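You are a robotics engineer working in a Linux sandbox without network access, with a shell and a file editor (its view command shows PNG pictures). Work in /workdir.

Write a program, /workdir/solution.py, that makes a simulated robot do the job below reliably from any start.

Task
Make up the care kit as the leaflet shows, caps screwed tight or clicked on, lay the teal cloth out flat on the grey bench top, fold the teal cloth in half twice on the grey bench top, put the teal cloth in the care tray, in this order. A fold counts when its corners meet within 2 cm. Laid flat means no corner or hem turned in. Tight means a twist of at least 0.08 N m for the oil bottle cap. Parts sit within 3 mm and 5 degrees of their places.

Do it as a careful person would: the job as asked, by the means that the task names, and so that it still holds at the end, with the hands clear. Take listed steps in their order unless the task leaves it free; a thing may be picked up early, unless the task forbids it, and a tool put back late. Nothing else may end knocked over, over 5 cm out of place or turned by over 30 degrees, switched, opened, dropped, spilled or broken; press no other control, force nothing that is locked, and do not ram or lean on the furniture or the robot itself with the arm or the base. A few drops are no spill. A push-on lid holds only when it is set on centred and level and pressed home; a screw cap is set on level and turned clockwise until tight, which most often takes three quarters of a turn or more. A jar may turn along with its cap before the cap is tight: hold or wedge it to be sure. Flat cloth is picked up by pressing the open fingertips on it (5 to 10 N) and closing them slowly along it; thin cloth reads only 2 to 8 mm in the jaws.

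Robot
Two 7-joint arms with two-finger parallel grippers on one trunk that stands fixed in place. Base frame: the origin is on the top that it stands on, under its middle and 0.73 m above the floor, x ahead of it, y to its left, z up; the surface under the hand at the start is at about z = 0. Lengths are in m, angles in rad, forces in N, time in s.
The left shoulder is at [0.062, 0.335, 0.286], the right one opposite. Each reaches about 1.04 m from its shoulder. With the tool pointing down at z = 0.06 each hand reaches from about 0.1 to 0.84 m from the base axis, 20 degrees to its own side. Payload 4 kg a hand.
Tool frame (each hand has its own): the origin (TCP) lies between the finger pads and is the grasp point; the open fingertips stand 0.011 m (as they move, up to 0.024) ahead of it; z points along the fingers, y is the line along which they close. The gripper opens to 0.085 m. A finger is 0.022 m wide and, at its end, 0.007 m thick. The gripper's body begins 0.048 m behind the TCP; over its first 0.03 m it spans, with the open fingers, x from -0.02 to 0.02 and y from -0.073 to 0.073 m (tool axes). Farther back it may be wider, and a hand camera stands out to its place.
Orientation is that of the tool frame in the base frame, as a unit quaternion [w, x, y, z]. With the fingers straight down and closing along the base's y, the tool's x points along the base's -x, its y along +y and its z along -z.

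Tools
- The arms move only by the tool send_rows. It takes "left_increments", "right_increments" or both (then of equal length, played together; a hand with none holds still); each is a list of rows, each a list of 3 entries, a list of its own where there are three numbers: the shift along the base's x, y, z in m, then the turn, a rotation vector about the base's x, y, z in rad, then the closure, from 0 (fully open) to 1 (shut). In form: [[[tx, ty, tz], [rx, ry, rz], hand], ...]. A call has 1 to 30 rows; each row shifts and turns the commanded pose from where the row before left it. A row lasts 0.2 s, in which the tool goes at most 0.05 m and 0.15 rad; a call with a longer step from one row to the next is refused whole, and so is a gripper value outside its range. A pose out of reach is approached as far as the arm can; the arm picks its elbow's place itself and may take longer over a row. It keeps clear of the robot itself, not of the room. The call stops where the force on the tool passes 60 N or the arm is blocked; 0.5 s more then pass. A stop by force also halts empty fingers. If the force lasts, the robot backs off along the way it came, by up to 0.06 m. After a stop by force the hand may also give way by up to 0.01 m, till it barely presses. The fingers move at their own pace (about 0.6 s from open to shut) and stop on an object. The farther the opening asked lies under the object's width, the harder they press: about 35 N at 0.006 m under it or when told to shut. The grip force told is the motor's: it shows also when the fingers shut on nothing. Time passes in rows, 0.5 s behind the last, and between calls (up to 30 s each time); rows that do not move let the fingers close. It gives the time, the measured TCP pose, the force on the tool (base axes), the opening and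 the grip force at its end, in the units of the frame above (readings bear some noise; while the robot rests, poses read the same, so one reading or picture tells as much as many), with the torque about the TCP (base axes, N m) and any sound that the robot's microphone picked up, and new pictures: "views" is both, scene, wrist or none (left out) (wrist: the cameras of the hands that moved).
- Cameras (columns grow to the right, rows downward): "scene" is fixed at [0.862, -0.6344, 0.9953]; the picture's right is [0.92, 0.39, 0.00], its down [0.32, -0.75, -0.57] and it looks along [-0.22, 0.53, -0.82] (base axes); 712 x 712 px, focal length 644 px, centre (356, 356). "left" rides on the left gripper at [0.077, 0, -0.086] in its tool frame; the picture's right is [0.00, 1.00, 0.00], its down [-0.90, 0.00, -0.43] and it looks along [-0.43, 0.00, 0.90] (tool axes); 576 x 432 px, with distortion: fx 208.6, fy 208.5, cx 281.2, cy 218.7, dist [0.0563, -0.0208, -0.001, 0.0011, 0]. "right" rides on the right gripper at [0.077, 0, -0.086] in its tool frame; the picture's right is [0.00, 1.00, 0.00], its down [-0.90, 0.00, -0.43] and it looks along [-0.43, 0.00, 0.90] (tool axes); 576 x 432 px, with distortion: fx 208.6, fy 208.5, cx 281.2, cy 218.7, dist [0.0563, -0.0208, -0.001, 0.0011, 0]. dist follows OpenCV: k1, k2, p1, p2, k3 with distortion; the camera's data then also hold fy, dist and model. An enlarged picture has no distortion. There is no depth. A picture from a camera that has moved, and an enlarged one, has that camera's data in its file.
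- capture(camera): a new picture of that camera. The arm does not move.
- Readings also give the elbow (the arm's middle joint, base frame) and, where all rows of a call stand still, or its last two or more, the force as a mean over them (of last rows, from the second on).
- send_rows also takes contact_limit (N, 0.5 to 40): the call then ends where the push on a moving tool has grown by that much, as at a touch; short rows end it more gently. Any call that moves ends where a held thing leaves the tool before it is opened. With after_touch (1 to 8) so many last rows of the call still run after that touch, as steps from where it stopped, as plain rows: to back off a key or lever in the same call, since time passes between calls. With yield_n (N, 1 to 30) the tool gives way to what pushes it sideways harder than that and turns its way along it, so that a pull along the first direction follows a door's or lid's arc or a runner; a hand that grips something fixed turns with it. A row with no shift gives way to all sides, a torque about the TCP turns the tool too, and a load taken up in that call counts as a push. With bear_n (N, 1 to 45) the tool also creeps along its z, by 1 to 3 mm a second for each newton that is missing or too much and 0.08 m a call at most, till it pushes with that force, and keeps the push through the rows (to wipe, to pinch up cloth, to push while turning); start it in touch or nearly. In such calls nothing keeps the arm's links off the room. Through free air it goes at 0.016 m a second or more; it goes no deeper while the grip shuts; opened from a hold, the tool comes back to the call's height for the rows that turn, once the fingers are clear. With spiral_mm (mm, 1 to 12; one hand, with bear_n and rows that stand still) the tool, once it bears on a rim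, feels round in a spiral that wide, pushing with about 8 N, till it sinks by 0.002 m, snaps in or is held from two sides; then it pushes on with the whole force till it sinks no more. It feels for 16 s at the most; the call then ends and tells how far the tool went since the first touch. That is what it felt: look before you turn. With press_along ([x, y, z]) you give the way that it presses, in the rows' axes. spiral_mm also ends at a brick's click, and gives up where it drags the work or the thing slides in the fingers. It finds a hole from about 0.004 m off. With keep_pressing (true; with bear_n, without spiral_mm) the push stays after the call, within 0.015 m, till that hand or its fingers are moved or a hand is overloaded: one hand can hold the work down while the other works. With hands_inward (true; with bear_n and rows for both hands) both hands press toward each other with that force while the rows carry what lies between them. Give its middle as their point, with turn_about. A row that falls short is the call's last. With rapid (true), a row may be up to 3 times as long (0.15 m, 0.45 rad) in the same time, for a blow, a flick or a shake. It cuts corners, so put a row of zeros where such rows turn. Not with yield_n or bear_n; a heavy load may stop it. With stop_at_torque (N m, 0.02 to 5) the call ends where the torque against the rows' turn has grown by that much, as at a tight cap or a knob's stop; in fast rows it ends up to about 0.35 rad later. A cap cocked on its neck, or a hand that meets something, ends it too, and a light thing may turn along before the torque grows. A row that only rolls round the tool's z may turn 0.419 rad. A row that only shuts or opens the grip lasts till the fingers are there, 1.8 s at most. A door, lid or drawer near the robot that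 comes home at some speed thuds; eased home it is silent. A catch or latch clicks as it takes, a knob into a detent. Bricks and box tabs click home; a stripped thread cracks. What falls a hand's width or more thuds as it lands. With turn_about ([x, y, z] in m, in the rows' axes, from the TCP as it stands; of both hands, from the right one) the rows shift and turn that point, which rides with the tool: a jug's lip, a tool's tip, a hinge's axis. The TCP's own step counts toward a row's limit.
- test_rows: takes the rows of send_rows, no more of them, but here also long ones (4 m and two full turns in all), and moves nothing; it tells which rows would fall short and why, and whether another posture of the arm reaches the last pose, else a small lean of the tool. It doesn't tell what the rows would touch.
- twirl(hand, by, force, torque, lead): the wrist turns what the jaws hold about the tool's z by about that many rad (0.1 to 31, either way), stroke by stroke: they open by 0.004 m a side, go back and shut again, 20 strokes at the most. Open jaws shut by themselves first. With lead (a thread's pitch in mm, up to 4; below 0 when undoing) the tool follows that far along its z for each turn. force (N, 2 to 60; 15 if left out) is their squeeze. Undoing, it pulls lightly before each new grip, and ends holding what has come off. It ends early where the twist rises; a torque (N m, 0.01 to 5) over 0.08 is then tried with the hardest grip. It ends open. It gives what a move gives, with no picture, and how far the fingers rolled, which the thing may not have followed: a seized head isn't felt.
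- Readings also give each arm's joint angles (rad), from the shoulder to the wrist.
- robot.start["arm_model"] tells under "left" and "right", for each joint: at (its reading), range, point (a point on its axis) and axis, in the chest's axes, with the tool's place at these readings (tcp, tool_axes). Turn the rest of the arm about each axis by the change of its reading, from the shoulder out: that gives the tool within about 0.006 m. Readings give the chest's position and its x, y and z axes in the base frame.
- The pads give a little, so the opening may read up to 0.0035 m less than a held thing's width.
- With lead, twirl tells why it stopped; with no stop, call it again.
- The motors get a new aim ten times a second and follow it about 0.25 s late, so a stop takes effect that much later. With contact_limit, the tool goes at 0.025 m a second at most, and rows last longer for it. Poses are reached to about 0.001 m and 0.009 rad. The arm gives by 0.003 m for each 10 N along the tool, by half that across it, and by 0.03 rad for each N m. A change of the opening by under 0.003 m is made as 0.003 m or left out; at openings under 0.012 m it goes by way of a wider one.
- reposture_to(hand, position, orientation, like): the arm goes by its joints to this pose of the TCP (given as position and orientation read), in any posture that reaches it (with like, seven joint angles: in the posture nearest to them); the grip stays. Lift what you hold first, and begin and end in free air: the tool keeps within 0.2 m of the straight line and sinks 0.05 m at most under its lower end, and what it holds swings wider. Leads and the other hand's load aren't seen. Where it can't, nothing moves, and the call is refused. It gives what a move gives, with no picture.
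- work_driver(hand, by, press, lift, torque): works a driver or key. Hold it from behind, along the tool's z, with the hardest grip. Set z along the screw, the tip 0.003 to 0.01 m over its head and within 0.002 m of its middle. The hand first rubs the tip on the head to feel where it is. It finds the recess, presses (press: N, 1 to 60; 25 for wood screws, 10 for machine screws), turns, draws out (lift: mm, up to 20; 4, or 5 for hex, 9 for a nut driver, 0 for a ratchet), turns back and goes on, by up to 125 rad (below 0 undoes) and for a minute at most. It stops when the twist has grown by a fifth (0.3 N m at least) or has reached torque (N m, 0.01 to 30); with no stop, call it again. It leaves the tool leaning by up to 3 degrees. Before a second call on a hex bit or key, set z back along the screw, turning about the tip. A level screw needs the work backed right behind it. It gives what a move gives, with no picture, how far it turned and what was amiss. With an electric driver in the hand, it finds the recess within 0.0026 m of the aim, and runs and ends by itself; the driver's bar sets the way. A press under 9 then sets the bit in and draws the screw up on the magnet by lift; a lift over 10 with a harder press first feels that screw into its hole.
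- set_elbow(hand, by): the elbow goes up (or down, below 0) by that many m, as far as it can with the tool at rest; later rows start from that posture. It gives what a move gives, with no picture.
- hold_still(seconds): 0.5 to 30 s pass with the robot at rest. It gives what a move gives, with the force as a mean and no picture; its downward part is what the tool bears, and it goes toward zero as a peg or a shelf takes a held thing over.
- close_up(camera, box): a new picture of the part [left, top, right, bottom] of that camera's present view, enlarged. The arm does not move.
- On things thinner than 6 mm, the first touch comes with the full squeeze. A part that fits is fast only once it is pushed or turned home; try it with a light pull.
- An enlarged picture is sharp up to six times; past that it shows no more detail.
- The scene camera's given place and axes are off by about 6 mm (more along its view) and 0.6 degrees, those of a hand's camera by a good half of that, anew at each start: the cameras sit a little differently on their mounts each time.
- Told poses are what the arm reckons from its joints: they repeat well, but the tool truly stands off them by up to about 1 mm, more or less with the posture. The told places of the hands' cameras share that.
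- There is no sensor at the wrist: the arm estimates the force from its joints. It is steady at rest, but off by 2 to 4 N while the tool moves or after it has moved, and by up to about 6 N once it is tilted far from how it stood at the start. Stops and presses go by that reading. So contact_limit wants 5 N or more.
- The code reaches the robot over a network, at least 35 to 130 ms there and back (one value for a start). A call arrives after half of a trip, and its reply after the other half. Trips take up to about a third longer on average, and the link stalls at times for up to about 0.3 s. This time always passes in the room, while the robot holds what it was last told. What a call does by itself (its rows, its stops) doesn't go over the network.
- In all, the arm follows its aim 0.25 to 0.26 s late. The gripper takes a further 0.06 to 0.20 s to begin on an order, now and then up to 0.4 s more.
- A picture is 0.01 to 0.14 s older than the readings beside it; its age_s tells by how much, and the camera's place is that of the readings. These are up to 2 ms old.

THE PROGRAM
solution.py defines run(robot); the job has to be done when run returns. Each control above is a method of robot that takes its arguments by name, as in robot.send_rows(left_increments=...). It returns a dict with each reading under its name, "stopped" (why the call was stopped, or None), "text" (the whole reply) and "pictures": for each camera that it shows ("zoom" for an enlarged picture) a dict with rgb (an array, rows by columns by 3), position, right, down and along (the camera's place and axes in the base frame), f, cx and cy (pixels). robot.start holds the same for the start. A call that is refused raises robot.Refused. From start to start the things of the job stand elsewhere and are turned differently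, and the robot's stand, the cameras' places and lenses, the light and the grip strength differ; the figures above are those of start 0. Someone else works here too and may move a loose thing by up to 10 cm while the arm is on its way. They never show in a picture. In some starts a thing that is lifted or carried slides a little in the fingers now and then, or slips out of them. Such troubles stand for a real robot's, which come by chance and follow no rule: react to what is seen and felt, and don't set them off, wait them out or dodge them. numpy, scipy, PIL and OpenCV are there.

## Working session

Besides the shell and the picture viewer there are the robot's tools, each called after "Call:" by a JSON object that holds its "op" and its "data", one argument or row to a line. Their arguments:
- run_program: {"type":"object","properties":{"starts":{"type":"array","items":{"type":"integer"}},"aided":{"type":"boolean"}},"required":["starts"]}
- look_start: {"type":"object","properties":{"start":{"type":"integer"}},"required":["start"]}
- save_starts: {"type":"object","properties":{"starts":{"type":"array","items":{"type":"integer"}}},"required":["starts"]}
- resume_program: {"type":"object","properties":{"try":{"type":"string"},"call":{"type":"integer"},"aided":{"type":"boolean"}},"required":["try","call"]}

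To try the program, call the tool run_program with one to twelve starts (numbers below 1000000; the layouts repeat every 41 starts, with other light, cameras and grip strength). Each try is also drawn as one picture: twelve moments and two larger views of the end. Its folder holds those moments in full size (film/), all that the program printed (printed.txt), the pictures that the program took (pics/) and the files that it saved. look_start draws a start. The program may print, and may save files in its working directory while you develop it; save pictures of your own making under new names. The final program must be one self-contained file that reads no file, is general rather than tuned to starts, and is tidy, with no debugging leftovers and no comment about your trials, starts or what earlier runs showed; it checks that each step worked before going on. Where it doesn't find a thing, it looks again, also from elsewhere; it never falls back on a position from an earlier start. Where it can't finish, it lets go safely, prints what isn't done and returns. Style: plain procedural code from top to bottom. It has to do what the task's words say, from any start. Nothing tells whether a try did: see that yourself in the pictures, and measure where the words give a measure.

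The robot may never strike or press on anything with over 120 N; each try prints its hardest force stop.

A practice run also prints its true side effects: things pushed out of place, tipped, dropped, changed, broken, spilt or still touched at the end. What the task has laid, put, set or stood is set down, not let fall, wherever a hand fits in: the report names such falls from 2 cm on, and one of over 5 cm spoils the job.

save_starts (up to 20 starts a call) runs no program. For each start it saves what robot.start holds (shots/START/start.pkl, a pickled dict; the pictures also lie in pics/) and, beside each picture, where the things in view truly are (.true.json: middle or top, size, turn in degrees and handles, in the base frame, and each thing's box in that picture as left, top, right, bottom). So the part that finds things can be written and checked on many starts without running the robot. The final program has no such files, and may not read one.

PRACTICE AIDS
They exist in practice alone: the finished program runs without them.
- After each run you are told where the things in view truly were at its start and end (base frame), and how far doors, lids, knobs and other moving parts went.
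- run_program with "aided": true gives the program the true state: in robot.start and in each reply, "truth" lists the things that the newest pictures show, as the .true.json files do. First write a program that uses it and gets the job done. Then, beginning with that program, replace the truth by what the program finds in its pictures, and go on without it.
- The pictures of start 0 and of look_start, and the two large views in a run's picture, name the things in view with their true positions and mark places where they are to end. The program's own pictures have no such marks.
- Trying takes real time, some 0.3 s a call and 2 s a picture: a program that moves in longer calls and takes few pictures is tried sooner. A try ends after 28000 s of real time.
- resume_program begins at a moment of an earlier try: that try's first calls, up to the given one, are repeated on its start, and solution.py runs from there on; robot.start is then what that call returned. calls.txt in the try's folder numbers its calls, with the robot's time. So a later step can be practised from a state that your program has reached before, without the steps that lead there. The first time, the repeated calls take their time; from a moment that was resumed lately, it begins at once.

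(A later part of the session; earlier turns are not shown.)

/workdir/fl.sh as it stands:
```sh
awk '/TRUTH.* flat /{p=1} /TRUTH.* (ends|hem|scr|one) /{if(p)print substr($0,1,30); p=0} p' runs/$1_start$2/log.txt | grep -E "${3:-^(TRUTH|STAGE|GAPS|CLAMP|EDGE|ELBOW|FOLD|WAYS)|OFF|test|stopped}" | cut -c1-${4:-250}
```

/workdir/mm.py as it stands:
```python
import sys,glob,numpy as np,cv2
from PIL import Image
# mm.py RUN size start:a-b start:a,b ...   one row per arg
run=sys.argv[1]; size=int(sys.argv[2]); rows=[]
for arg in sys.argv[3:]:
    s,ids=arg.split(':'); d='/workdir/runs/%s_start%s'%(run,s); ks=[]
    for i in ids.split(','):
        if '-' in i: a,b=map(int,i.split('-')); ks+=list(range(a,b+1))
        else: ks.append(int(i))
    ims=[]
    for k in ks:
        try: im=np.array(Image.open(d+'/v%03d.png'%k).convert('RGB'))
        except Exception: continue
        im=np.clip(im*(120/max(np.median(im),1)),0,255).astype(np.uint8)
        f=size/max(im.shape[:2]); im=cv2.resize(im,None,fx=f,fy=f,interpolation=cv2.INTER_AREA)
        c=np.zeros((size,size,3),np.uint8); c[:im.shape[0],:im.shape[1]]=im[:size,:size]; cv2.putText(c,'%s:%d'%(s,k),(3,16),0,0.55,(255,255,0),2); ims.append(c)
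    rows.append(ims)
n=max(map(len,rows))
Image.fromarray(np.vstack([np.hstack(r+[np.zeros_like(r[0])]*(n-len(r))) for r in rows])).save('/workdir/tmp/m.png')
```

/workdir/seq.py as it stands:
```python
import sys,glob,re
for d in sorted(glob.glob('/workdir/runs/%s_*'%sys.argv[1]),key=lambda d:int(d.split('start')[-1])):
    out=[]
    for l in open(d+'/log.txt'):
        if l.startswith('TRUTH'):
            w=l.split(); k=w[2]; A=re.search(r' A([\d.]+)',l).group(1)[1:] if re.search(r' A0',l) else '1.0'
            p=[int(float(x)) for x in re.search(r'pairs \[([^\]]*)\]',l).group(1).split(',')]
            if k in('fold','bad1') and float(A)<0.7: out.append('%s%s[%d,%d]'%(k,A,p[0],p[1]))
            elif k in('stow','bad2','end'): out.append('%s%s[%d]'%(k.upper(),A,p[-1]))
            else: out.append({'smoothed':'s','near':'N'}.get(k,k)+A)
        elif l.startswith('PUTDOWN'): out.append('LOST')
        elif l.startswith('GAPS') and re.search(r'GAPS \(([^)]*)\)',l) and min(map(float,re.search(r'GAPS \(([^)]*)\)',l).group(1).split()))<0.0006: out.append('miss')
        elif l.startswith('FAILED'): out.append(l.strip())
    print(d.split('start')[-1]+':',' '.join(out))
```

```bash
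cd /workdir && mkdir -p tmp/src_034 && cp src/* tmp/src_034/ && python3 seq.py 034; for s in 0 1 2; do echo == $s; ./fl.sh 034 $s | cut -c1-220; done
```

```text
0: ends.24 hem.30 scr.52 N.94 s.96 s.95 s.96 scr.96 N.89 s.90 s.94 s.94 s.94 s.94 s.94 scr.94 N.95 s.98 s.98 s.99 flat.99 slid1.95 slid1.94 slid1.94 slid1.94 slid1.95 fold1.94 N.94 s.94 s.93 s.93 scr.93
1: one.17 ends.30 scr.38 hem.27 N.86 scr.86 scr.88 N.92 s.95 s.97 s.98 s.97 flat.97 slid1.95 fold1.51 slid2.51 FAILED the cloth was not found
2: ends.18 scr.34 scr.54 N.94 scr.94 N.92 scr.92 N.96 scr.96 N.98 s.99 s.99 flat.99 slid1.98 fold1.50 slid2.50 slid2.50 FAILED the cloth was not found
3: ends.20 ends.22 one.25 ends.23 scr.37 scr.57 scr.62 one.61 ends.38
7: ends.22 scr.41 N.91 s.96 s.98 s.99 flat.99 slid1.98 fold1.52 slid2.52 FAILED the cloth was not found
8: one.18 ends.42 scr.40 N.95 s.96 s.96 s.97 s.97 flat.97 slid1.95 fold1.52 slid2.51 slid2.52 fold2.27 slid4.26 slid4.26 END.24[159] one.24
9: ends.20 scr.31 scr.86 hem.89 N.93 scr.93 N.93 s.93 s.93 s.93 s.93 scr.93 N.94 scr.94 scr.86 N.85 s.85 s.84 hem.84
11: ends.21 scr.35 hem.48 N.88 scr.88 N.96 s.97 s.97 s.98 s.98 flat.98 slid1.97 fold1.51 slid2.51 slid2.51 fold2.47 scr.47 hem.48
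13: one.16 ends.26 hem.43 N.96 s.96 s.97 s.97 s.97 s.98 flat.98 slid1.98 fold1.49 slid2.50 slid2.50 fold2.26 slid4.25 END.26[176] one.27 ends.19
15: ends.21 scr.33 hem.43 scr.51 LOST scr.52 hem.64 miss hem.64 miss hem.64 LOST hem.46 miss hem.46 one.59
19: ends.21 scr.30 hem.40 scr.34 scr.58 scr.69 N.94 s.97 s.98 flat.98 slid1.97 slid1.95 slid1.95 slid1.95 fold1.49 slid2.50 slid2.50 fold2.49 scr.49
25: ends.22 scr.31 miss scr.33 scr.64 N.94 scr.94 hem.95 N.92 s.94 scr.94 N.96 scr.96 N.95 scr.95 N.95 scr.95 N.93 scr.93
== 0
TRUTH 0 flat A0.99 0.97 0.007 pairs [289.0, 292.0, 294.0, 295.0, 413.0, 415.0] ((0.385 0.112 0.003) (0.398 -0.182 0.004) (0.693 -0.166 0.001) (0.674 0.125 0.002))
EDGE [0.7565, -0.0861, 0.0] [[0.3839, 0.1122, 0.0], [0.3957, -0.1807, 0.0]] [[0.6738, 0.1255, 0.0], [0.6912, -0.1662, 0.0]] [-0.0652, -0.0478] [-0.0812, -0.0668]
TRUTH 0 slid1 A0.95 0.96 0.007 pairs [284.0, 290.0, 292.0, 294.0, 409.0, 411.0] ((0.464 0.063 0.003) (0.463 -0.229 0.003) (0.746 -0.233 -0.014) (0.754 0.061 -0.002))
EDGE [0.7565, -0.0875, 0.0] [[0.4639, 0.0638, 0.0], [0.4617, -0.2281, 0.0]] [[0.753, 0.0608, 0.0], [0.7555, -0.2343, 0.0]] [0.014, 0.0021] [-0.002, -0.0025]
TRUTH 0 slid1 A0.94 0.97 0.007 pairs [285.0, 290.0, 291.0, 292.0, 408.0, 410.0] ((0.465 0.062 0.003) (0.464 -0.23 0.003) (0.748 -0.232 -0.015) (0.755 0.059 -0.005))
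EDGE [0.7565, -0.0856, 0.0] [[0.4654, 0.0641, 0.0], [0.4619, -0.228, 0.0]] [[0.7535, 0.0578, 0.0], [0.7558, -0.2333, 0.0]] [0.0137, 0.0029] [-0.0015, -0.0022]
TRUTH 0 slid1 A0.94 0.97 0.007 pairs [284.0, 289.0, 290.0, 292.0, 408.0, 409.0] ((0.467 0.062 0.003) (0.466 -0.23 0.004) (0.749 -0.232 -0.015) (0.756 0.058 -0.007))
EDGE [0.7565, -0.0854, 0.0] [[0.4674, 0.0642, 0.0], [0.4644, -0.2293, 0.0]] [[0.7556, 0.057, 0.0], [0.7582, -0.2338, 0.0]] [0.0147, 0.0044] [0.0006, 0.0002]
TRUTH 0 slid1 A0.94 0.97 0.007 pairs [283.0, 289.0, 290.0, 293.0, 408.0, 409.0] ((0.467 0.063 0.003) (0.467 -0.23 0.004) (0.749 -0.232 -0.015) (0.756 0.058 -0.007))
EDGE [0.7565, -0.0851, 0.0] [[0.4675, 0.0632, 0.0], [0.4652, -0.2301, 0.0]] [[0.7557, 0.0557, 0.0], [0.7591, -0.2345, 0.0]] [0.0148, 0.0043] [0.0007, 0.0011]
TRUTH 0 slid1 A0.95 0.97 0.007 pairs [284.0, 290.0, 290.0, 293.0, 409.0, 410.0] ((0.467 0.063 0.003) (0.466 -0.23 0.004) (0.749 -0.232 -0.015) (0.757 0.058 -0.007))
TRUTH 0 fold1 A0.94 0.97 0.007 pairs [284.0, 290.0, 290.0, 293.0, 409.0, 410.0] ((0.467 0.063 0.003) (0.466 -0.23 0.004) (0.749 -0.232 -0.015) (0.757 0.058 -0.007))
FOLDED 0.9438 [0.1319, 0.1359, -0.0044, -0.0043] 0.006 [0.002, 0.0025, 0.0005, 0.0007]
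TRUTH 0 near A0.94 0.97 0.007 pairs [284.0, 290.0, 290.0, 293.0, 409.0, 410.0] ((0.467 0.063 0.003) (0.466 -0.23 0.004) (0.749 -0.232 -0.015) (0.757 0.058 -0.007))
TRUTH 0 smoothed A0.94 0.96 0.007 pairs [280.0, 289.0, 291.0, 293.0, 407.0, 408.0] ((0.468 0.061 0.003) (0.472 -0.232 0.004) (0.751 -0.233 -0.015) (0.757 0.058 -0.005))
TRUTH 0 smoothed A0.93 0.94 0.007 pairs [274.0, 289.0, 290.0, 292.0, 403.0, 407.0] ((0.467 0.056 0.003) (0.478 -0.236 0.004) (0.751 -0.235 -0.017) (0.756 0.055 -0.004))
TRUTH 0 smoothed A0.93 0.93 0.008 pairs [273.0, 290.0, 290.0, 296.0, 405.0, 408.0] ((0.466 0.056 0.004) (0.479 -0.24 0.005) (0.751 -0.235 -0.017) (0.756 0.055 -0.004))
TRUTH 0 scr A0.93 0.93 0.008 p
== 1
TRUTH 1 flat A0.97 0.98 0.008 pairs [288.0, 291.0, 292.0, 292.0, 407.0, 415.0] ((0.682 -0.185 0.001) (0.391 -0.173 0.008) (0.395 0.115 0.003) (0.687 0.107 0.002))
EDGE [0.7565, -0.106, 0.0] [[0.3948, 0.115, 0.0], [0.3885, -0.1745, 0.0]] [[0.6845, 0.1064, 0.0], [0.6791, -0.1856, 0.0]] [-0.0545, -0.0599] [-0.0705, -0.0789]
TRUTH 1 slid1 A0.95 0.95 0.008 pairs [287.0, 289.0, 290.0, 291.0, 405.0, 413.0] ((0.757 -0.248 -0.01) (0.468 -0.241 0.008) (0.467 0.046 0.003) (0.756 0.043 -0.004))
EDGE [0.7565, -0.106, 0.0] [[0.4663, 0.0463, 0.0], [0.4669, -0.2419, 0.0]] [[0.7542, 0.043, 0.0], [0.7557, -0.2489, 0.0]] [0.0144, 0.0103] [-0.0008, -0.0023]
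CLAMP [[0.7545, 0.026, 0.003], [0.7565, -0.2281, 0.003]] (0.6749 0.6965)
ELBOW [0.4608, 0.3111, 0.4108] [2.2, -1.1, -2.0] [0.1, -0.1, 0.1]
STAGE under 30 ((757 -248 -10) (468 -241 8) (467 46 3) (756 43 -4)) (287 289 290 291 405 413)
STAGE under 31 ((758 -245 21) (468 -241 8) (472 45 3) (761 36 -11)) (283 286 289 290 404 408)
GAPS (0.0016 0.0016) ([2.5, -1.8, -1.8] [-0.7, 1.4, 2.5])
STAGE clamped 32 ((758 -245 21) (468 -241 7) (472 45 3) (764 30 13)) (275 286 290 293 401 408)
FOLD [[0.7545, 0.026, 0.003], [0.7565, -0.2281, 0.003]] [[0.466, 0.0243, 0.013], [0.4661, -0.2179, 0.013]] (0.0099 0.011)
STAGE hang 35 ((527 -235 123) (468 -241 8) (469 45 2) (520 23 124)) (129 134 258 286 293 310)
STAGE laid 36 ((465 -231 31) (469 -241 11) (469 45 4) (453 26 24)) (23 32 257 268 277 286)
ELBOW [0.4039, 0.4351, 0.5049] [0.3593, -0.402, 0.5729]
TRUTH 1 fold1 A0.51 0.51 0.016 pairs [12.0, 19.0, 279.0, 280.0, 287.0, 288.0] ((0.457 -0.242 0.01) (0.468 -0.243 0.006) (0.469 0.045 0.001) (0.452 0.037 0.003))
FOLDED 0.5075 [0.0005, 0.0036, -0.0038, 0.0074] 0.0058 [0.0062, 0.005, 0.0023, 0.0041]
EDGE [0.7585, -0.0321, 0.0] [[0.5974, 0.0475, 0.0], [0.4512, 0.0369, 0.0]] [[0.5984, -0.2561, 0.0], [0.4545, -0.2465, 0.0]] [-0.1406, -0.2845] [-0.1576, -0.3065]
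TRUTH 1 slid2 A0.51 0.52 0.016 pairs [10.0, 23.0, 284.0, 286.0, 294.0, 296.0] ((0.696 -0.089 0.009) (0.693 -0.08 0.006) (0.4 -0.099 0.001) (0.412 -0.119 0.003))
EDGE [0.7585, -0.0321, 0.0] [[0.3871, 0.0295, 0.0], [0.4127, -0.1188, 0.0]] [[0.6886, 0.0552, 0.0], [0.6983, -0.0888, 0.0]] [-0.0504, -0.0407] [-0.0674, -0.0627]
== 2
TRUTH 2 flat A0.99 0.98 0.011 pairs [288.0, 289.0, 290.0, 293.0, 408.0, 412.0] ((0.693 -0.162 0.001) (0.4 -0.179 0.001) (0.383 0.11 0.005) (0.671 0.126 0.001))
EDGE [0.7565, -0.0843, 0.0] [[0.3815, 0.1114, 0.0], [0.4009, -0.1782, 0.0]] [[0.672, 0.1257, 0.0], [0.6926, -0.1622, 0.0]] [-0.067, -0.0464] [-0.083, -0.0654]
TRUTH 2 slid1 A0.98 0.98 0.007 pairs [283.0, 288.0, 290.0, 293.0, 402.0, 414.0] ((0.757 -0.226 -0.004) (0.464 -0.222 0.001) (0.465 0.068 0.005) (0.748 0.062 -0.01))
EDGE [0.7565, -0.0807, 0.0] [[0.4651, 0.0693, 0.0], [0.4637, -0.2215, 0.0]] [[0.7554, 0.0556, 0.0], [0.7555, -0.2258, 0.0]] [0.0164, 0.0165] [0.0004, -0.0025]
CLAMP [[0.7545, 0.0491, 0.003], [0.7565, -0.2056, 0.003]] (0.6755 0.6948)
ELBOW [0.4611, 0.328, 0.4121] [0.1, 0.3, -0.8] [0.2, -0.2, 1.1]
STAGE under 30 ((757 -226 -4) (464 -222 1) (465 68 5) (748 62 -10)) (283 288 290 293 402 414)
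STAGE under 31 ((755 -222 18) (471 -227 1) (470 64 5) (750 58 -15)) (281 282 285 291 399 404)
GAPS (0.0017 0.0017) ([-0.3, -1.2, -0.3] [-0.4, 1.3, 1.3])
STAGE clamped 32 ((755 -222 18) (471 -227 1) (469 64 5) (751 51 4)) (273 282 285 291 395 405)
FOLD [[0.7545, 0.0491, 0.003], [0.7565, -0.2056, 0.003]] [[0.466, 0.0473, 0.013], [0.4627, -0.1975, 0.013]] (0.011 0.011)
STAGE hang 35 ((527 -216 119) (474 -226 1) (463 64 5) (527 47 108)) (122 130 263 290 298 309)
STAGE laid 36 ((467 -212 30) (474 -227 1) (463 65 5) (466 48 15)) (20 33 260 275 278 292)
ELBOW [0.397, 0.4589, 0.503] [0.3783, -0.2869, 0.558]
TRUTH 2 fold1 A0.50 0.5 0.016 pairs [12.0, 17.0, 280.0, 285.0, 287.0, 292.0] ((0.458 -0.222 0.004) (0.474 -0.227 0.001) (0.463 0.065 0.003) (0.464 0.058 0.013))
FOLDED 0.5013 [-0.0012, -0.0011, 0.0013, 0.0063] 0.0047 [0.0021, 0.0069, 0.0022, 0.0014]
EDGE [0.7585, -0.014, 0.0] [[0.6001, 0.0748, 0.0], [0.4631, 0.0687, 0.0]] [[0.6049, -0.2287, 0.0], [0.457, -0.2245, 0.0]] [-0.1341, -0.282] [-0.1511, -0.304]
  mv t=306.0 w=1250 (l 20 [0.4533, -0.0085, 0.0121] e [-3.2, 5.5, -1.9] gap 0.0857 0.0 F [-0.1, 1.0, 1.2] q7 -0.559 ) (r 20 [0.6531, -0.0293, 0.0174] e [13.3, -15.3, 3.1] gap 0.0853 0.1 F [0.4, 0.2, 0.7] q7 -0.218 OFF) h
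  mv t=307.8 w=1257 (l 5 [0.4534, -0.009, 0.0193] e [0.1, -50.5, -182.8] gap 0.0853 0.1 F [1.5, -0.9, -0.1] q7 -0.564 OFF) (r 5 [0.6532, -0.0302, 0.0567] e [0.1, 49.1, -150.7] gap 0.0853 0.0 F [-0.5, -2.0, 0.6] q7 -0.234
  mv t=309.4 w=1261 (l 15 [0.4538, -0.0088, 0.0475] e [-65.5, 5.2, -296.5] gap 0.0853 0.0 F [0.6, -0.2, -0.3] q7 -0.571 OFF) (r 15 [0.6526, -0.0307, 0.0927] e [232.6, 419.3, -187.3] gap 0.0853 0.1 F [0.2, -0.1, 1.5] q7 -
TRUTH 2 slid2 A0.50 0.49 0.017 pairs [14.0, 16.0, 276.0, 280.0, 284.0, 288.0] ((0.684 -0.094 0.003) (0.688 -0.079 0.001) (0.4 -0.09 0.003) (0.408 -0.085 0.014))
EDGE [0.7585, -0.0133, 0.0] [[0.3845, 0.05, 0.0], [0.3956, -0.0859, 0.0]] [[0.689, 0.0531, 0.0], [0.6867, -0.0935, 0.0]] [-0.05, -0.0549] [-0.067, -0.0743]
TRUTH 2 slid2 A0.50 0.5 0.017 pairs [14.0, 18.0, 282.0, 285.0, 290.0, 293.0] ((0.757 -0.092 0.002) (0.759 -0.077 -0.007) (0.467 -0.099 0.004) (0.475 -0.094 0.014))
EDGE [0.7585, -0.0133, 0.0] [[0.4524, 0.0415, 0.0], [0.4658, -0.0991, 0.0]] [[0.755, 0.0546, 0.0], [0.7575, -0.092, 0.0]] [0.016, 0.0185] [-0.001, -0.0035]
CLAMP [[0.7545, 0.0343, 0.003], [0.7565, -0.0695, 0.003]] (0.6739 0.6935)
ELBOW [0.4601, 0.3101, 0.415] [-0.7, -0.1, -2.1] [0.0, -1.7, 2.3]
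STAGE under 43 ((757 -92 2) (759 -77 -7) (467 -99 4) (475 -94 14)) (14 18 282 285 290 293)
STAGE under 44 ((754 -90 20) (760 -77 9) (470 -100 4) (478 -94 14)) (14 18 276 283 285 291)
GAPS (0.0021 0.0021) ([1.3, -3.8, -0.1] [0.8, 3.6, 3.3])
STAGE clamped 45 ((753 -87 21) (760 -74 9) (479 -95 4) (488 -90 14)) (14 19 265 273 275 282)
FOLD [[0.7545, 0.0343, 0.003], [0.7565, -0.0695, 0.003]] [[0.4529, 0.0195, 0.015], [0.4668, -0.0751, 0.015]] (0.013 0.013)
  mv t=361.3 w=1419 (l 17 [0.7391, 0.0466, 0.0405] e [222.8, 7.7, -83.3] gap 0.0021 28.6 F [-0.1, -5.0, -2.0] q7 0.6 OFF) (r 17 [0.7463, -0.0842, 0.0314] e [218.7, 6.0, -92.4] gap 0.0021 28.5 F [1.3, 7.1, 1.1] q7 3.058 O
  mv t=363.4 w=1431 (l 26 [0.7242, 0.0499, 0.0398] e [268.4, -11.3, -89.9] gap 0.0199 0.1 F [0.1, 1.1, -1.4] q7 0.749 OFF) (r 26 [0.7461, -0.0871, 0.0325] e [276.4, 29.7, -97.2] gap 0.0199 0.1 F [0.1, -0.7, 1.7] q7 3.061
```

```bash
cd /workdir && for s in 7 8 11 ; do echo == $s; ./fl.sh 034 $s "^(TRUTH|STAGE|GAPS|CLAMP|FOLD|WAYS|SLIDE)|OFF|test|stopped" 330 | grep -v "STAGE under" ; done
```

```text
== 7
TRUTH 7 flat A0.99 0.98 0.008 pairs [288.0, 291.0, 291.0, 296.0, 405.0, 419.0] ((0.665 -0.201 0.003) (0.378 -0.173 0.001) (0.393 0.118 0.002) (0.683 0.094 0.001))
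SLIDE 4.2598 [0.6093, -0.0497, 0.0] [0.6915, -0.0884, 0.0] ((True 0.244 0.0001) (True 0.244 0.0) (True 0.2465 0.1047)) [-184.2598, 175.7402]
TRUTH 7 slid1 A0.98 0.98 0.008 pairs [289.0, 291.0, 292.0, 294.0, 404.0, 420.0] ((0.758 -0.232 0.003) (0.469 -0.227 0.001) (0.46 0.064 0.002) (0.754 0.06 -0.001))
CLAMP [[0.7545, 0.0421, 0.003], [0.7565, -0.2105, 0.003]] (0.673 0.6958)
GAPS (0.0015 0.0015) ([-0.2, -0.9, 1.9] [1.1, 2.1, 1.0])
STAGE clamped 21 ((752 -228 20) (479 -231 1) (466 60 2) (756 52 19)) (274 280 291 291 396 406)
FOLD [[0.7545, 0.0421, 0.003], [0.7565, -0.2105, 0.003]] [[0.4606, 0.042, 0.013], [0.4728, -0.2021, 0.013]] (0.011 0.011)
STAGE hang 24 ((534 -223 120) (481 -231 1) (463 60 2) (521 53 119)) (131 131 276 292 310 315)
STAGE laid 25 ((477 -218 33) (480 -231 2) (463 60 3) (459 52 26)) (25 34 271 280 285 291)
TRUTH 7 fold1 A0.52 0.53 0.015 pairs [14.0, 29.0, 291.0, 291.0, 292.0, 293.0] ((0.453 -0.231 0.008) (0.481 -0.231 0.002) (0.462 0.06 0.001) (0.448 0.06 0.001))
FOLDED 0.5195 [0.0004, 0.007, 0.0038, 0.0047] 0.0035 [0.0004, 0.0025, 0.0028, 0.0015]
SLIDE 90.6532 [0.5318, -0.0858, 0.0] [0.548, -0.0178, 0.0] ((True 0.2373 0.17) (True 0.2394 0.17) (True 0.0902 0.0304)) [89.3468, -270.6532]
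  mv t=195.0 w=785 (l 5 [0.456, -0.0167, 0.0357] e [-0.9, -49.6, -166.7] gap 0.0853 0.0 F [0.6, -1.1, 1.3] q7 -0.599 OFF) (r 5 [0.6405, -0.0165, 0.051] e [-0.3, 50.7, -151.7] gap 0.0853 0.0 F [0.2, 0.2, 0.2] q7 -0.33 OFF)
  mv t=196.6 w=789 (l 15 [0.4554, -0.0169, 0.057] e [-64.7, 0.9, -287.0] gap 0.0853 0.0 F [1.2, -1.0, 0.3] q7 -0.604 OFF) (r 15 [0.6399, -0.0166, 0.0878] e [219.9, 433.4, -192.2] gap 0.0853 0.0 F [0.5, 1.4, 0.6] q7 -0.34 OFF)
TRUTH 7 slid2 A0.52 0.53 0.015 pairs [15.0, 27.0, 291.0, 293.0, 293.0, 294.0] ((0.693 -0.099 0.007) (0.694 -0.072 0.002) (0.4 -0.085 0.001) (0.402 -0.1 0.001))
SLIDE 1.7068 [0.6299, -0.0208, 0.0] [0.6935, -0.0228, 0.0] ((True False 0.0) (True False 0.0349) (True False 0.1396)) [178.2932]
== 8
TRUTH 8 flat A0.97 0.96 0.008 pairs [286.0, 290.0, 290.0, 291.0, 404.0, 414.0] ((0.673 -0.299 0.005) (0.388 -0.278 0.001) (0.4 0.012 0.001) (0.69 -0.01 0.001))
SLIDE 3.8307 [0.6151, -0.1509, 0.0] [0.6915, -0.1553, 0.0] ((True 0.244 0.0001) (True 0.2465 0.1047) (True 0.2489 0.2094)) [-183.8307, 176.1693]
TRUTH 8 slid1 A0.95 0.96 0.008 pairs [286.0, 289.0, 290.0, 293.0, 404.0, 415.0] ((0.761 -0.296 -0.004) (0.468 -0.294 0.001) (0.465 -0.005 0.001) (0.755 -0.01 0.0))
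CLAMP [[0.7545, -0.0268, 0.003], [0.7565, -0.2738, 0.003]] (0.6743 0.696)
GAPS (0.0016 0.0016) ([-2.9, -2.4, -0.1] [2.1, 1.0, 4.8])
STAGE clamped 23 ((761 -288 21) (470 -290 1) (475 -1 1) (753 -15 17)) (273 279 289 292 395 406)
FOLD [[0.7545, -0.0268, 0.003], [0.7565, -0.2738, 0.003]] [[0.4645, -0.0274, 0.013], [0.4688, -0.27, 0.013]] (0.011 0.011)
STAGE hang 26 ((526 -282 120) (470 -290 1) (475 -1 1) (526 -14 117)) (127 132 268 289 305 309)
STAGE laid 27 ((462 -281 30) (470 -290 1) (476 0 1) (465 -16 26)) (31 32 265 275 283 290)
TRUTH 8 fold1 A0.52 0.52 0.016 pairs [14.0, 25.0, 284.0, 288.0, 290.0, 296.0] ((0.457 -0.295 0.005) (0.47 -0.29 0.001) (0.476 0.0 0.001) (0.452 -0.007 0.006))
FOLDED 0.5157 [0.0036, 0.0039, 0.0008, 0.0019] 0.0052 [0.0007, 0.0031, 0.0067, 0.0028]
SLIDE 92.5825 [0.5342, -0.1494, 0.0] [0.548, -0.02, 0.0] ((True 0.2375 0.1706) (True 0.2338 0.17) (True 0.0897 0.0304)) [87.4175, -272.5825]
  mv t=246.3 w=931 (l 23 [0.4543, -0.0141, 0.0126] e [-2.2, 5.9, -1.4] gap 0.0851 0.1 F [-2.0, -1.1, 1.7] q7 -0.506 ) (r 23 [0.6538, -0.0423, 0.0159] e [14.0, -22.3, 1.6] gap 0.0851 0.2 F [1.2, -0.7, -1.0] q7 -0.201 OFF) hardest press of base, trunk or arm so far: 63 N stops so far: 1 stopped in row 23 (right hand): the arm was 
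  mv t=247.0 w=934 (l 5 [0.4544, -0.0138, 0.0127] e [0.1, -49.7, -189.9] gap 0.0851 0.1 F [-1.2, -1.0, 1.4] q7 -0.508 OFF) (r 5 [0.6539, -0.0425, 0.016] e [0.1, 49.8, -189.9] gap 0.0851 0.0 F [1.0, -0.5, -0.7] q7 -0.199 OFF) hardest press of base, trunk or arm so far: 63 N stops so far: 2 stopped in row 1 (right hand): the arm w
  mv t=247.7 w=937 (l 14 [0.4544, -0.0138, 0.0126] e [-67.2, 6.2, -331.4] gap 0.0851 0.2 F [-1.4, -1.0, 1.7] q7 -0.508 OFF) (r 14 [0.6539, -0.0425, 0.0159] e [233.9, 407.5, -264.1] gap 0.0851 0.1 F [1.0, -0.4, -0.7] q7 -0.199 OFF) hardest press of base, trunk or arm so far: 63 N stops so far: 3 stopped in row 1 (right hand): the
TRUTH 8 slid2 A0.51 0.52 0.015 pairs [16.0, 29.0, 276.0, 282.0, 287.0, 295.0] ((0.687 -0.113 0.001) (0.681 -0.098 0.001) (0.395 -0.07 0.001) (0.405 -0.097 0.005))
SLIDE 4.1647 [0.6265, -0.0341, 0.0] [0.6935, -0.0522, 0.0] ((True False 0.0) (True False 0.0) (True False 0.0698)) [175.8353]
TRUTH 8 slid2 A0.52 0.52 0.013 pairs [16.0, 31.0, 281.0, 288.0, 295.0, 303.0] ((0.759 -0.125 0.001) (0.752 -0.111 -0.001) (0.458 -0.093 0.001) (0.471 -0.121 0.005))
CLAMP [[0.7545, 0.0026, 0.003], [0.7565, -0.1027, 0.003]] (0.6751 0.6945)
GAPS (0.0096 0.0016) ([-2.7, -2.7, 1.1] [0.7, -0.2, 4.4])
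STAGE clamped 36 ((752 -121 24) (752 -106 10) (458 -93 1) (471 -121 5)) (21 31 281 282 294 296)
FOLD [[0.7545, 0.0026, 0.003], [0.7565, -0.1027, 0.003]] [[0.4634, 0.0128, 0.015], [0.4692, -0.0964, 0.015]] (0.0055 0.013)
STAGE hang 39 ((532 -119 118) (531 -101 107) (460 -94 1) (474 -121 5)) (21 31 119 127 128 140)
STAGE laid 40 ((476 -114 35) (473 -100 19) (460 -94 1) (474 -121 5)) (21 23 25 31 31 43)
TRUTH 8 fold2 A0.27 0.27 0.024 pairs [14.0, 18.0, 21.0, 21.0, 28.0, 31.0] ((0.456 -0.122 0.003) (0.466 -0.104 0.008) (0.46 -0.094 0.001) (0.474 -0.122 0.001))
FOLDED 0.2677 [-0.0022, -0.001, 0.0111, 0.0133] 0.0064 [0.0028, 0.0018, 0.0021, 0.007]
SLIDE 89.1837 [0.5266, -0.0535, 0.0] [0.6945, -0.0507, 0.0] ((True False 0.0) (True False 0.0) (True False 0.1047)) [90.8163]
TRUTH 8 slid4 A0.26 0.26 0.023 pairs [14.0, 17.0, 23.0, 23.0, 28.0, 31.0] ((0.763 -0.123 -0.007) (0.747 -0.114 0.007) (0.736 -0.12 0.001) (0.761 -0.106 -0.01))
SLIDE 5.2178 [0.677, -0.0419, 0.0] [0.673, -0.0498, 0.0] ((True False 0.0349) (True False 0.0349) (True False 0.0349)) [174.7822]
TRUTH 8 slid4 A0.26 0.27 0.023 pairs [15.0, 18.0, 25.0, 25.0, 29.0, 32.0] ((0.766 -0.12 -0.011) (0.751 -0.111 0.007) (0.74 -0.119 0.001) (0.763 -0.102 -0.013))
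CLAMP [[0.7545, 0.0077, 0.003], [0.7565, -0.0983, 0.003]] (0.6743 0.6943)
GAPS (0.0056 0.0024) ([-2.3, -4.2, 2.9] [3.1, -1.0, 2.0])
STAGE clamped 49 ((766 -112 26) (750 -110 19) (747 -122 0) (768 -99 13)) (18 18 22 23 34 34)
WAYSIN ((0.0222 (0.42 0.65) 0.5406 0.0019 0.0247 0.2145) (0.0333 (0.42 0.55) 0.5406 0.0019 0.0172 0.2202))
STAGE hang 52 ((520 89 228) (521 83 213) (488 229 51) (512 106 219)) (16 21 25 210 221 228)
STAGE laid 53 ((655 170 45) (644 165 35) (526 232 7) (658 184 30)) (16 21 24 139 142 148)
TRUTH 8 end A0.24 0.24 0.037 pairs [17.0, 19.0, 21.0, 144.0, 148.0, 159.0] ((0.668 0.166 0.037) (0.652 0.165 0.03) (0.527 0.232 0.007) (0.665 0.181 0.026))
FOLDED 0.2361 [-0.0071, -0.0047, -0.0014, 0.0008] 0.0128 [0.0142, 0.0054, 0.0025, 0.0052]
TRUTH 8 one A0.24 0.24 0.037 p
== 11
TRUTH 11 flat A0.98 0.99 0.007 pairs [287.0, 290.0, 292.0, 294.0, 404.0, 419.0] ((0.397 -0.187 0.004) (0.396 0.107 0.002) (0.688 0.114 0.001) (0.684 -0.176 0.001))
SLIDE 1.2518 [0.621, -0.0303, 0.0] [0.6915, -0.084, 0.0] ((True 0.244 0.0) (True 0.244 0.0) (True 0.2465 0.1047)) [-181.2518, 178.7482]
TRUTH 11 slid1 A0.97 0.98 0.007 pairs [289.0, 290.0, 292.0, 292.0, 404.0, 419.0] ((0.465 -0.239 0.004) (0.461 0.05 0.002) (0.753 0.065 -0.002) (0.757 -0.225 -0.005))
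CLAMP [[0.7545, 0.0448, 0.003], [0.7565, -0.2065, 0.003]] (0.676 0.695)
GAPS (0.0017 0.0017) ([-0.8, -3.3, 2.4] [0.1, -0.1, 0.2])
STAGE clamped 28 ((472 -236 4) (469 52 1) (753 56 19) (757 -218 16)) (274 285 286 288 395 406)
FOLD [[0.7545, 0.0448, 0.003], [0.7565, -0.2065, 0.003]] [[0.4584, 0.0265, 0.013], [0.4652, -0.2169, 0.013]] (0.011 0.011)
STAGE hang 31 ((466 -235 4) (470 52 2) (521 43 120) (526 -225 118)) (129 129 268 287 305 306)
STAGE laid 32 ((466 -236 4) (471 53 4) (459 38 29) (465 -228 27)) (24 32 266 275 282 289)
TRUTH 11 fold1 A0.51 0.52 0.015 pairs [5.0, 24.0, 285.0, 287.0, 289.0, 292.0] ((0.466 -0.236 0.003) (0.471 0.053 0.002) (0.448 0.048 0.001) (0.462 -0.239 0.005))
FOLDED 0.5061 [-0.0032, 0.0072, -0.0039, 0.0032] 0.0036 [0.0022, 0.0044, 0.0015, 0.0006]
SLIDE 93.0116 [0.5424, -0.0965, 0.0] [0.548, -0.0125, 0.0] ((True 0.2376 0.1708) (True 0.2402 0.17) (True 0.0914 0.0304)) [86.9884, -273.0116]
TRUTH 11 slid2 A0.51 0.52 0.015 pairs [5.0, 34.0, 284.0, 288.0, 294.0, 298.0] ((0.692 -0.085 0.003) (0.398 -0.089 0.003) (0.41 -0.121 0.001) (0.696 -0.087 0.004))
SLIDE -0.9463 [0.6285, -0.0164, 0.0] [0.6935, -0.0153, 0.0] ((True False 0.0) (True False 0.0349) (True False 0.1396)) [180.9463]
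TRUTH 11 slid2 A0.51 0.52 0.015 pairs [4.0, 33.0, 285.0, 287.0, 294.0, 297.0] ((0.755 -0.085 0.001) (0.461 -0.086 0.003) (0.472 -0.117 0.001) (0.758 -0.088 0.001))
CLAMP [[0.7545, 0.0372, 0.003], [0.7565, -0.0678, 0.003]] (0.6735 0.6935)
GAPS (0.0025 0.002) ([1.3, -3.9, 3.1] [-0.5, 2.8, 1.9])
STAGE clamped 41 ((752 -80 15) (479 -81 3) (490 -112 1) (751 -86 21)) (9 33 263 264 273 273)
FOLD [[0.7545, 0.0372, 0.003], [0.7565, -0.0678, 0.003]] [[0.4568, 0.0194, 0.015], [0.4729, -0.0922, 0.015]] (0.013 0.013)
  mv t=309.5 w=1204 (l 17 [0.7399, 0.0512, 0.0398] e [220.6, 11.7, -84.0] gap 0.002 32.2 F [0.2, -4.1, 1.2] q7 0.611 OFF) (r 17 [0.7477, -0.0851, 0.0324] e [215.2, 18.3, -91.4] gap 0.002 31.3 F [-0.6, 2.2, 2.7] q7 3.06 OFF)
  mv t=311.5 w=1215 (l 26 [0.7244, 0.0507, 0.0403] e [264.7, -10.4, -89.4] gap 0.0199 0.0 F [0.0, -1.9, 0.5] q7 0.768 OFF) (r 26 [0.7469, -0.0854, 0.0327] e [271.1, 48.5, -97.0] gap 0.0199 0.1 F [0.4, -1.1, 2.6] q7 3.067 OFF)
TRUTH 11 fold2 A0.47 0.49 0.015 pairs [7.0, 33.0, 274.0, 278.0, 284.0, 288.0] ((0.762 -0.085 -0.015) (0.479 -0.081 0.003) (0.49 -0.112 0.001) (0.767 -0.088 -0.012))
FOLDED 0.4713 [-0.0028, 0.0134, 0.1154, 0.1262] 0.0078 [0.0003, 0.0022, 0.004, 0.0015]
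TRUTH 11 scr A0.47 0.49 0.015 
```

```bash
cd /workdir && for s in 13 19 ; do echo == $s; ./fl.sh 034 $s "^(TRUTH|STAGE|GAPS|CLAMP|FOLD|WAYS|SLIDE)|OFF|test|stopped" 330 | grep -v "STAGE under" ; done; grep -A8 "TRUTH 1 slid2" runs/034_start1/log.txt | cut -c1-400
```

```text
== 13
TRUTH 13 flat A0.98 0.97 0.007 pairs [289.0, 290.0, 290.0, 292.0, 409.0, 413.0] ((0.421 -0.242 0.003) (0.71 -0.231 0.001) (0.701 0.061 0.003) (0.411 0.048 0.001))
SLIDE -1.0381 [0.6412, -0.0865, 0.0] [0.6915, -0.1265, 0.0] ((True 0.244 0.0) (True 0.2443 0.0349) (True 0.2495 0.1745)) [-178.9619, 181.0381]
TRUTH 13 slid1 A0.98 0.98 0.007 pairs [288.0, 289.0, 291.0, 292.0, 409.0, 412.0] ((0.465 -0.275 0.003) (0.757 -0.268 0.0) (0.752 0.02 0.003) (0.463 0.016 0.001))
CLAMP [[0.7545, 0.0005, 0.003], [0.7565, -0.247, 0.003]] (0.6755 0.6948)
GAPS (0.0016 0.0016) ([0.3, 0.7, 3.0] [-0.5, -1.3, 0.1])
STAGE clamped 24 ((479 -279 3) (756 -263 18) (752 12 21) (468 10 1)) (275 278 285 289 397 399)
FOLD [[0.7545, 0.0005, 0.003], [0.7565, -0.247, 0.003]] [[0.4637, -0.0068, 0.013], [0.4661, -0.2511, 0.013]] (0.0069 0.011)
STAGE hang 27 ((477 -279 3) (528 -266 120) (526 11 119) (468 10 1)) (128 131 277 289 306 316)
STAGE laid 28 ((477 -279 3) (468 -265 30) (467 7 29) (466 10 1)) (28 32 272 277 287 289)
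TRUTH 13 fold1 A0.49 0.5 0.017 pairs [13.0, 17.0, 285.0, 289.0, 290.0, 295.0] ((0.477 -0.279 0.002) (0.461 -0.275 0.001) (0.455 0.015 0.001) (0.467 0.01 0.001))
FOLDED 0.4947 [-0.0034, -0.0015, 0.0005, 0.0033] 0.0036 [0.0008, 0.0039, 0.0013, 0.0036]
SLIDE 94.2349 [0.5454, -0.1324, 0.0] [0.548, -0.02, 0.0] ((True 0.2378 0.1716) (True 0.2366 0.17) (True 0.0897 0.0304)) [85.7651, -274.2349]
TRUTH 13 slid2 A0.50 0.5 0.018 pairs [15.0, 15.0, 288.0, 292.0, 293.0, 297.0] ((0.698 -0.082 0.003) (0.694 -0.096 0.002) (0.403 -0.116 0.001) (0.406 -0.101 0.001))
SLIDE 0.5904 [0.6286, -0.0219, 0.0] [0.6935, -0.0548, 0.0] ((True False 0.0) (True False 0.0) (True False 0.0698)) [179.4096]
TRUTH 13 slid2 A0.50 0.5 0.018 pairs [15.0, 16.0, 289.0, 292.0, 293.0, 298.0] ((0.763 -0.113 -0.003) (0.759 -0.128 0.0) (0.467 -0.144 0.001) (0.47 -0.129 0.001))
CLAMP [[0.7545, -0.0013, 0.003], [0.7565, -0.1073, 0.003]] (0.6758 0.6948)
GAPS (0.0019 0.0019) ([-1.4, -5.2, 3.7] [-1.9, 3.0, 3.5])
STAGE clamped 37 ((763 -110 12) (756 -123 23) (476 -141 1) (479 -126 1)) (15 18 278 281 285 289)
FOLD [[0.7545, -0.0013, 0.003], [0.7565, -0.1073, 0.003]] [[0.4676, -0.0219, 0.015], [0.4711, -0.1194, 0.015]] (0.0051 0.013)
STAGE hang 40 ((526 -115 117) (532 -134 118) (473 -141 1) (476 -126 1)) (15 20 127 130 130 131)
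STAGE laid 41 ((463 -123 24) (476 -136 35) (470 -141 1) (474 -126 1)) (16 21 26 30 35 35)
TRUTH 13 fold2 A0.26 0.26 0.019 pairs [6.0, 9.0, 12.0, 12.0, 13.0, 19.0] ((0.458 -0.121 0.005) (0.459 -0.133 0.002) (0.462 -0.128 0.001) (0.468 -0.116 0.001))
FOLDED 0.2553 [-0.0008, 0.0009, 0.0026, 0.0028] 0.0046 [0.0026, 0.001, 0.0033, 0.0024]
SLIDE 94.1379 [0.5363, -0.0717, 0.0] [0.6945, -0.0519, 0.0] ((True False 0.0) (True False 0.0) (True False 0.0698)) [265.8621]
TRUTH 13 slid4 A0.25 0.25 0.019 pairs [8.0, 12.0, 13.0, 13.0, 14.0, 20.0] ((0.748 -0.125 0.007) (0.759 -0.124 0.001) (0.753 -0.122 -0.004) (0.741 -0.116 0.0))
CLAMP [[0.7545, 0.0036, 0.003], [0.7565, -0.1044, 0.003]] (0.675 0.6946)
GAPS (0.0032 0.0024) ([-0.7, -3.0, 2.5] [0.7, 0.4, 4.7])
STAGE clamped 49 ((746 -122 24) (755 -122 26) (752 -118 20) (746 -121 1)) (8 8 9 20 23 27)
WAYSIN ((-0.85 (0.3 0.55) -0.111 0.0065 0.0168 0.0) (-0.7097 (0.42 0.65) -0.111 0.0023 0.0353 0.0))
STAGE hang 52 ((454 129 210) (456 135 216) (457 138 211) (544 254 88)) (6 9 10 190 196 196)
STAGE laid 53 ((595 124 42) (602 124 44) (601 127 38) (556 269 7)) (7 7 8 152 154 157)
TRUTH 13 end A0.26 0.26 0.033 pairs [6.0, 10.0, 13.0, 167.0, 173.0, 176.0] ((0.607 0.109 0.02) (0.616 0.102 0.014) (0.61 0.103 0.013) (0.556 0.267 0.007))
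FOLDED 0.2559 [-0.0033, 0.0019, 0.0025, 0.0072] 0.0119 [0.003, 0.003, 0.0009, 0.0152]
TRUTH 13 one A0.27 0.26 0.033 
== 19
TRUTH 19 flat A0.98 0.97 0.008 pairs [288.0, 290.0, 290.0, 293.0, 407.0, 415.0] ((0.689 0.077 0.001) (0.399 0.079 0.007) (0.389 -0.209 0.006) (0.679 -0.216 0.001))
SLIDE 2.9309 [0.6194, -0.0661, 0.0] [0.6915, -0.0859, 0.0] ((True 0.244 0.0) (True 0.244 0.0) (True 0.2465 0.1047)) [-182.9309, 177.0691]
TRUTH 19 slid1 A0.97 0.97 0.008 pairs [287.0, 288.0, 289.0, 290.0, 404.0, 412.0] ((0.751 0.06 -0.004) (0.464 0.052 0.007) (0.464 -0.236 0.004) (0.754 -0.229 -0.009))
SLIDE 0.9688 [0.6876, -0.0832, 0.0] [0.6915, -0.0843, 0.0] ((True 0.2465 0.1047) (True 0.2465 0.1047) (True 0.2465 0.1047)) [-180.9688, 179.0312]
TRUTH 19 slid1 A0.95 0.96 0.008 pairs [285.0, 288.0, 288.0, 290.0, 402.0, 412.0] ((0.752 0.06 -0.006) (0.467 0.05 0.007) (0.47 -0.24 0.004) (0.757 -0.228 -0.015))
SLIDE 0.6281 [0.5333, -0.0823, 0.0] [0.5322, -0.0848, 0.0] ((True 0.244 0.0) (True 0.244 0.0) (True 0.244 0.0)) [-180.6281, 179.3719]
TRUTH 19 slid1 A0.95 0.96 0.007 pairs [287.0, 287.0, 288.0, 291.0, 402.0, 413.0] ((0.752 0.06 -0.006) (0.466 0.048 0.007) (0.471 -0.243 0.006) (0.757 -0.228 -0.015))
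SLIDE 0.2751 [0.5334, -0.0852, 0.0] [0.5322, -0.0863, 0.0] ((True 0.244 0.0) (True 0.244 0.0) (True 0.244 0.0)) [-180.2751, 179.7249]
TRUTH 19 slid1 A0.95 0.96 0.007 pairs [287.0, 288.0, 288.0, 290.0, 402.0, 413.0] ((0.752 0.06 -0.006) (0.465 0.047 0.007) (0.471 -0.243 0.005) (0.757 -0.228 -0.015))
CLAMP [[0.7545, 0.0402, 0.003], [0.7565, -0.2128, 0.003]] (0.6732 0.6963)
GAPS (0.0016 0.0016) ([0.3, 0.6, -0.7] [-0.5, -0.5, 0.0])
STAGE clamped 35 ((750 58 27) (465 47 7) (475 -240 5) (760 -219 12)) (278 286 286 287 397 406)
FOLD [[0.7545, 0.0402, 0.003], [0.7565, -0.2128, 0.003]] [[0.4669, 0.0273, 0.013], [0.4752, -0.2198, 0.013]] (0.011 0.011)
STAGE hang 38 ((528 53 124) (466 47 7) (472 -240 4) (531 -222 118)) (130 133 275 287 298 322)
STAGE laid 39 ((470 47 36) (466 47 7) (471 -238 9) (471 -226 22)) (18 29 273 273 285 286)
TRUTH 19 fold1 A0.49 0.48 0.017 pairs [10.0, 10.0, 279.0, 288.0, 288.0, 297.0] ((0.461 0.057 0.005) (0.465 0.048 0.002) (0.471 -0.24 0.006) (0.466 -0.231 0.005))
FOLDED 0.489 [-0.0097, -0.0004, 0.0022, 0.0042] 0.0054 [0.0015, 0.0024, 0.0014, 0.0017]
SLIDE 93.8136 [0.5486, -0.0964, 0.0] [0.548, -0.0093, 0.0] ((True 0.2377 0.1713) (True 0.2409 0.17) (True 0.0922 0.0304)) [86.1864, -273.8136]
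TRUTH 19 slid2 A0.50 0.5 0.013 pairs [8.0, 9.0, 282.0, 289.0, 290.0, 297.0] ((0.398 -0.102 0.004) (0.404 -0.097 0.002) (0.694 -0.082 0.006) (0.686 -0.085 0.005))
SLIDE 0.5263 [0.629, -0.0104, 0.0] [0.6935, -0.011, 0.0] ((True False 0.0) (True False 0.0349) (True False 0.1396)) [179.4737]
TRUTH 19 slid2 A0.50 0.5 0.013 pairs [7.0, 9.0, 283.0, 289.0, 292.0, 297.0] ((0.463 -0.104 0.004) (0.468 -0.1 0.002) (0.759 -0.083 0.0) (0.751 -0.085 0.004))
CLAMP [[0.7545, 0.0415, 0.003], [0.7565, -0.0624, 0.003]] (0.6731 0.6935)
GAPS (0.0096 0.0019) ([-2.1, -3.4, 2.4] [0.3, 1.4, -0.1])
STAGE clamped 48 ((472 -104 4) (475 -100 3) (756 -74 19) (748 -79 21)) (5 10 274 278 283 286)
FOLD [[0.7545, 0.0415, 0.003], [0.7565, -0.0624, 0.003]] [[0.4565, 0.0175, 0.015], [0.4648, -0.079, 0.015]] (0.013 0.013)
  mv t=408.6 w=1678 (l 17 [0.7396, 0.053, 0.0404] e [220.6, 14.2, -83.4] gap 0.0093 20.5 F [0.2, -4.2, -1.5] q7 0.635 OFF) (r 17 [0.746, -0.0757, 0.0318] e [220.0, 16.2, -92.0] gap 0.0019 22.4 F [0.9, 4.1, 0.6] q7 3.06 OFF)
  mv t=410.6 w=1690 (l 26 [0.7247, 0.0565, 0.0397] e [265.4, -2.7, -90.0] gap 0.0198 0.1 F [0.3, 1.7, -0.8] q7 0.799 OFF) (r 26 [0.7444, -0.0795, 0.0319] e [276.8, 41.2, -97.8] gap 0.0198 0.1 F [0.5, -1.9, -0.4] q7 3.06 OFF)
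TRUTH 19 fold2 A0.49 0.49 0.013 pairs [5.0, 9.0, 280.0, 284.0, 286.0, 290.0] ((0.472 -0.104 0.004) (0.475 -0.1 0.002) (0.761 -0.086 -0.005) (0.755 -0.087 0.002))
FOLDED 0.4888 [-0.0009, 0.0012, 0.1391, 0.1432] 0.0091 [0.0126, 0.0076, 0.0005, 0.0004]
TRUTH 19 scr A0.49 0.49 0.013 
TRUTH 1 slid2 A0.51 0.52 0.016 pairs [10.0, 23.0, 284.0, 286.0, 294.0, 296.0] ((0.696 -0.089 0.009) (0.693 -0.08 0.006) (0.4 -0.099 0.001) (0.412 -0.119 0.003))
EDGE [0.7585, -0.0321, 0.0] [[0.3871, 0.0295, 0.0], [0.4127, -0.1188, 0.0]] [[0.6886, 0.0552, 0.0], [0.6983, -0.0888, 0.0]] [-0.0504, -0.0407] [-0.0674, -0.0627]
SLIDE -1.8703 [0.6284, -0.0189, 0.0] [0.6935, -0.0321, 0.0] ((True False 0.0) (True False 0.0349) (True False 0.1047)) [181.8703]
  mv t=341.5 w=1378 (l 9 [0.4498, 0.4008, 0.3297] e [-0.2, 0.8, -0.3] gap 0.0853 0.1 F [0.4, -1.9, -1.7] q7 0.278 )
  mv t=345.6 w=1391 (r 14 [0.628, -0.0193, 0.0141] e [-0.4, -0.4, 0.1] gap 0.0853 0.1 F [0.5, -0.6, -0.8] q7 -0.438 )
  mv t=348.6 w=1413 (r 12 [0.6919, -0.0313, 0.013] e [-0.5, 0.8, -2.1] gap 0.0856 0.3 F [-2.4, -0.2, 5.5] q7 -0.438 )
  mv t=352.4 w=1420 (r 5 [0.6924, -0.083, 0.1996] e [0.5, -1.7, -3.4] gap 0.0853 0.0 F [-0.4, 0.2, 0.0] q7 -0.361 )
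  mv t=355.9 w=1425 (l 11 [0.5283, -0.0323, 0.3435] e [0.3, -0.2, -0.5] gap 0.0853 0.0 F [1.4, 0.8, -1.1] q7 -0.592 ) (r 11 [0.4201, -0.4491, 0.2799] e [0.1, 0.9, -0.1] gap 0.0853 0.0 F [-0.7, -0.8, -0.3] q7 0.36 )
  snap 42 left
```

```bash
cd /workdir && python3 mm.py 034 400 13:22-26 13:27-31 7:19-23 7:24-28
```

```text
(no output)
```

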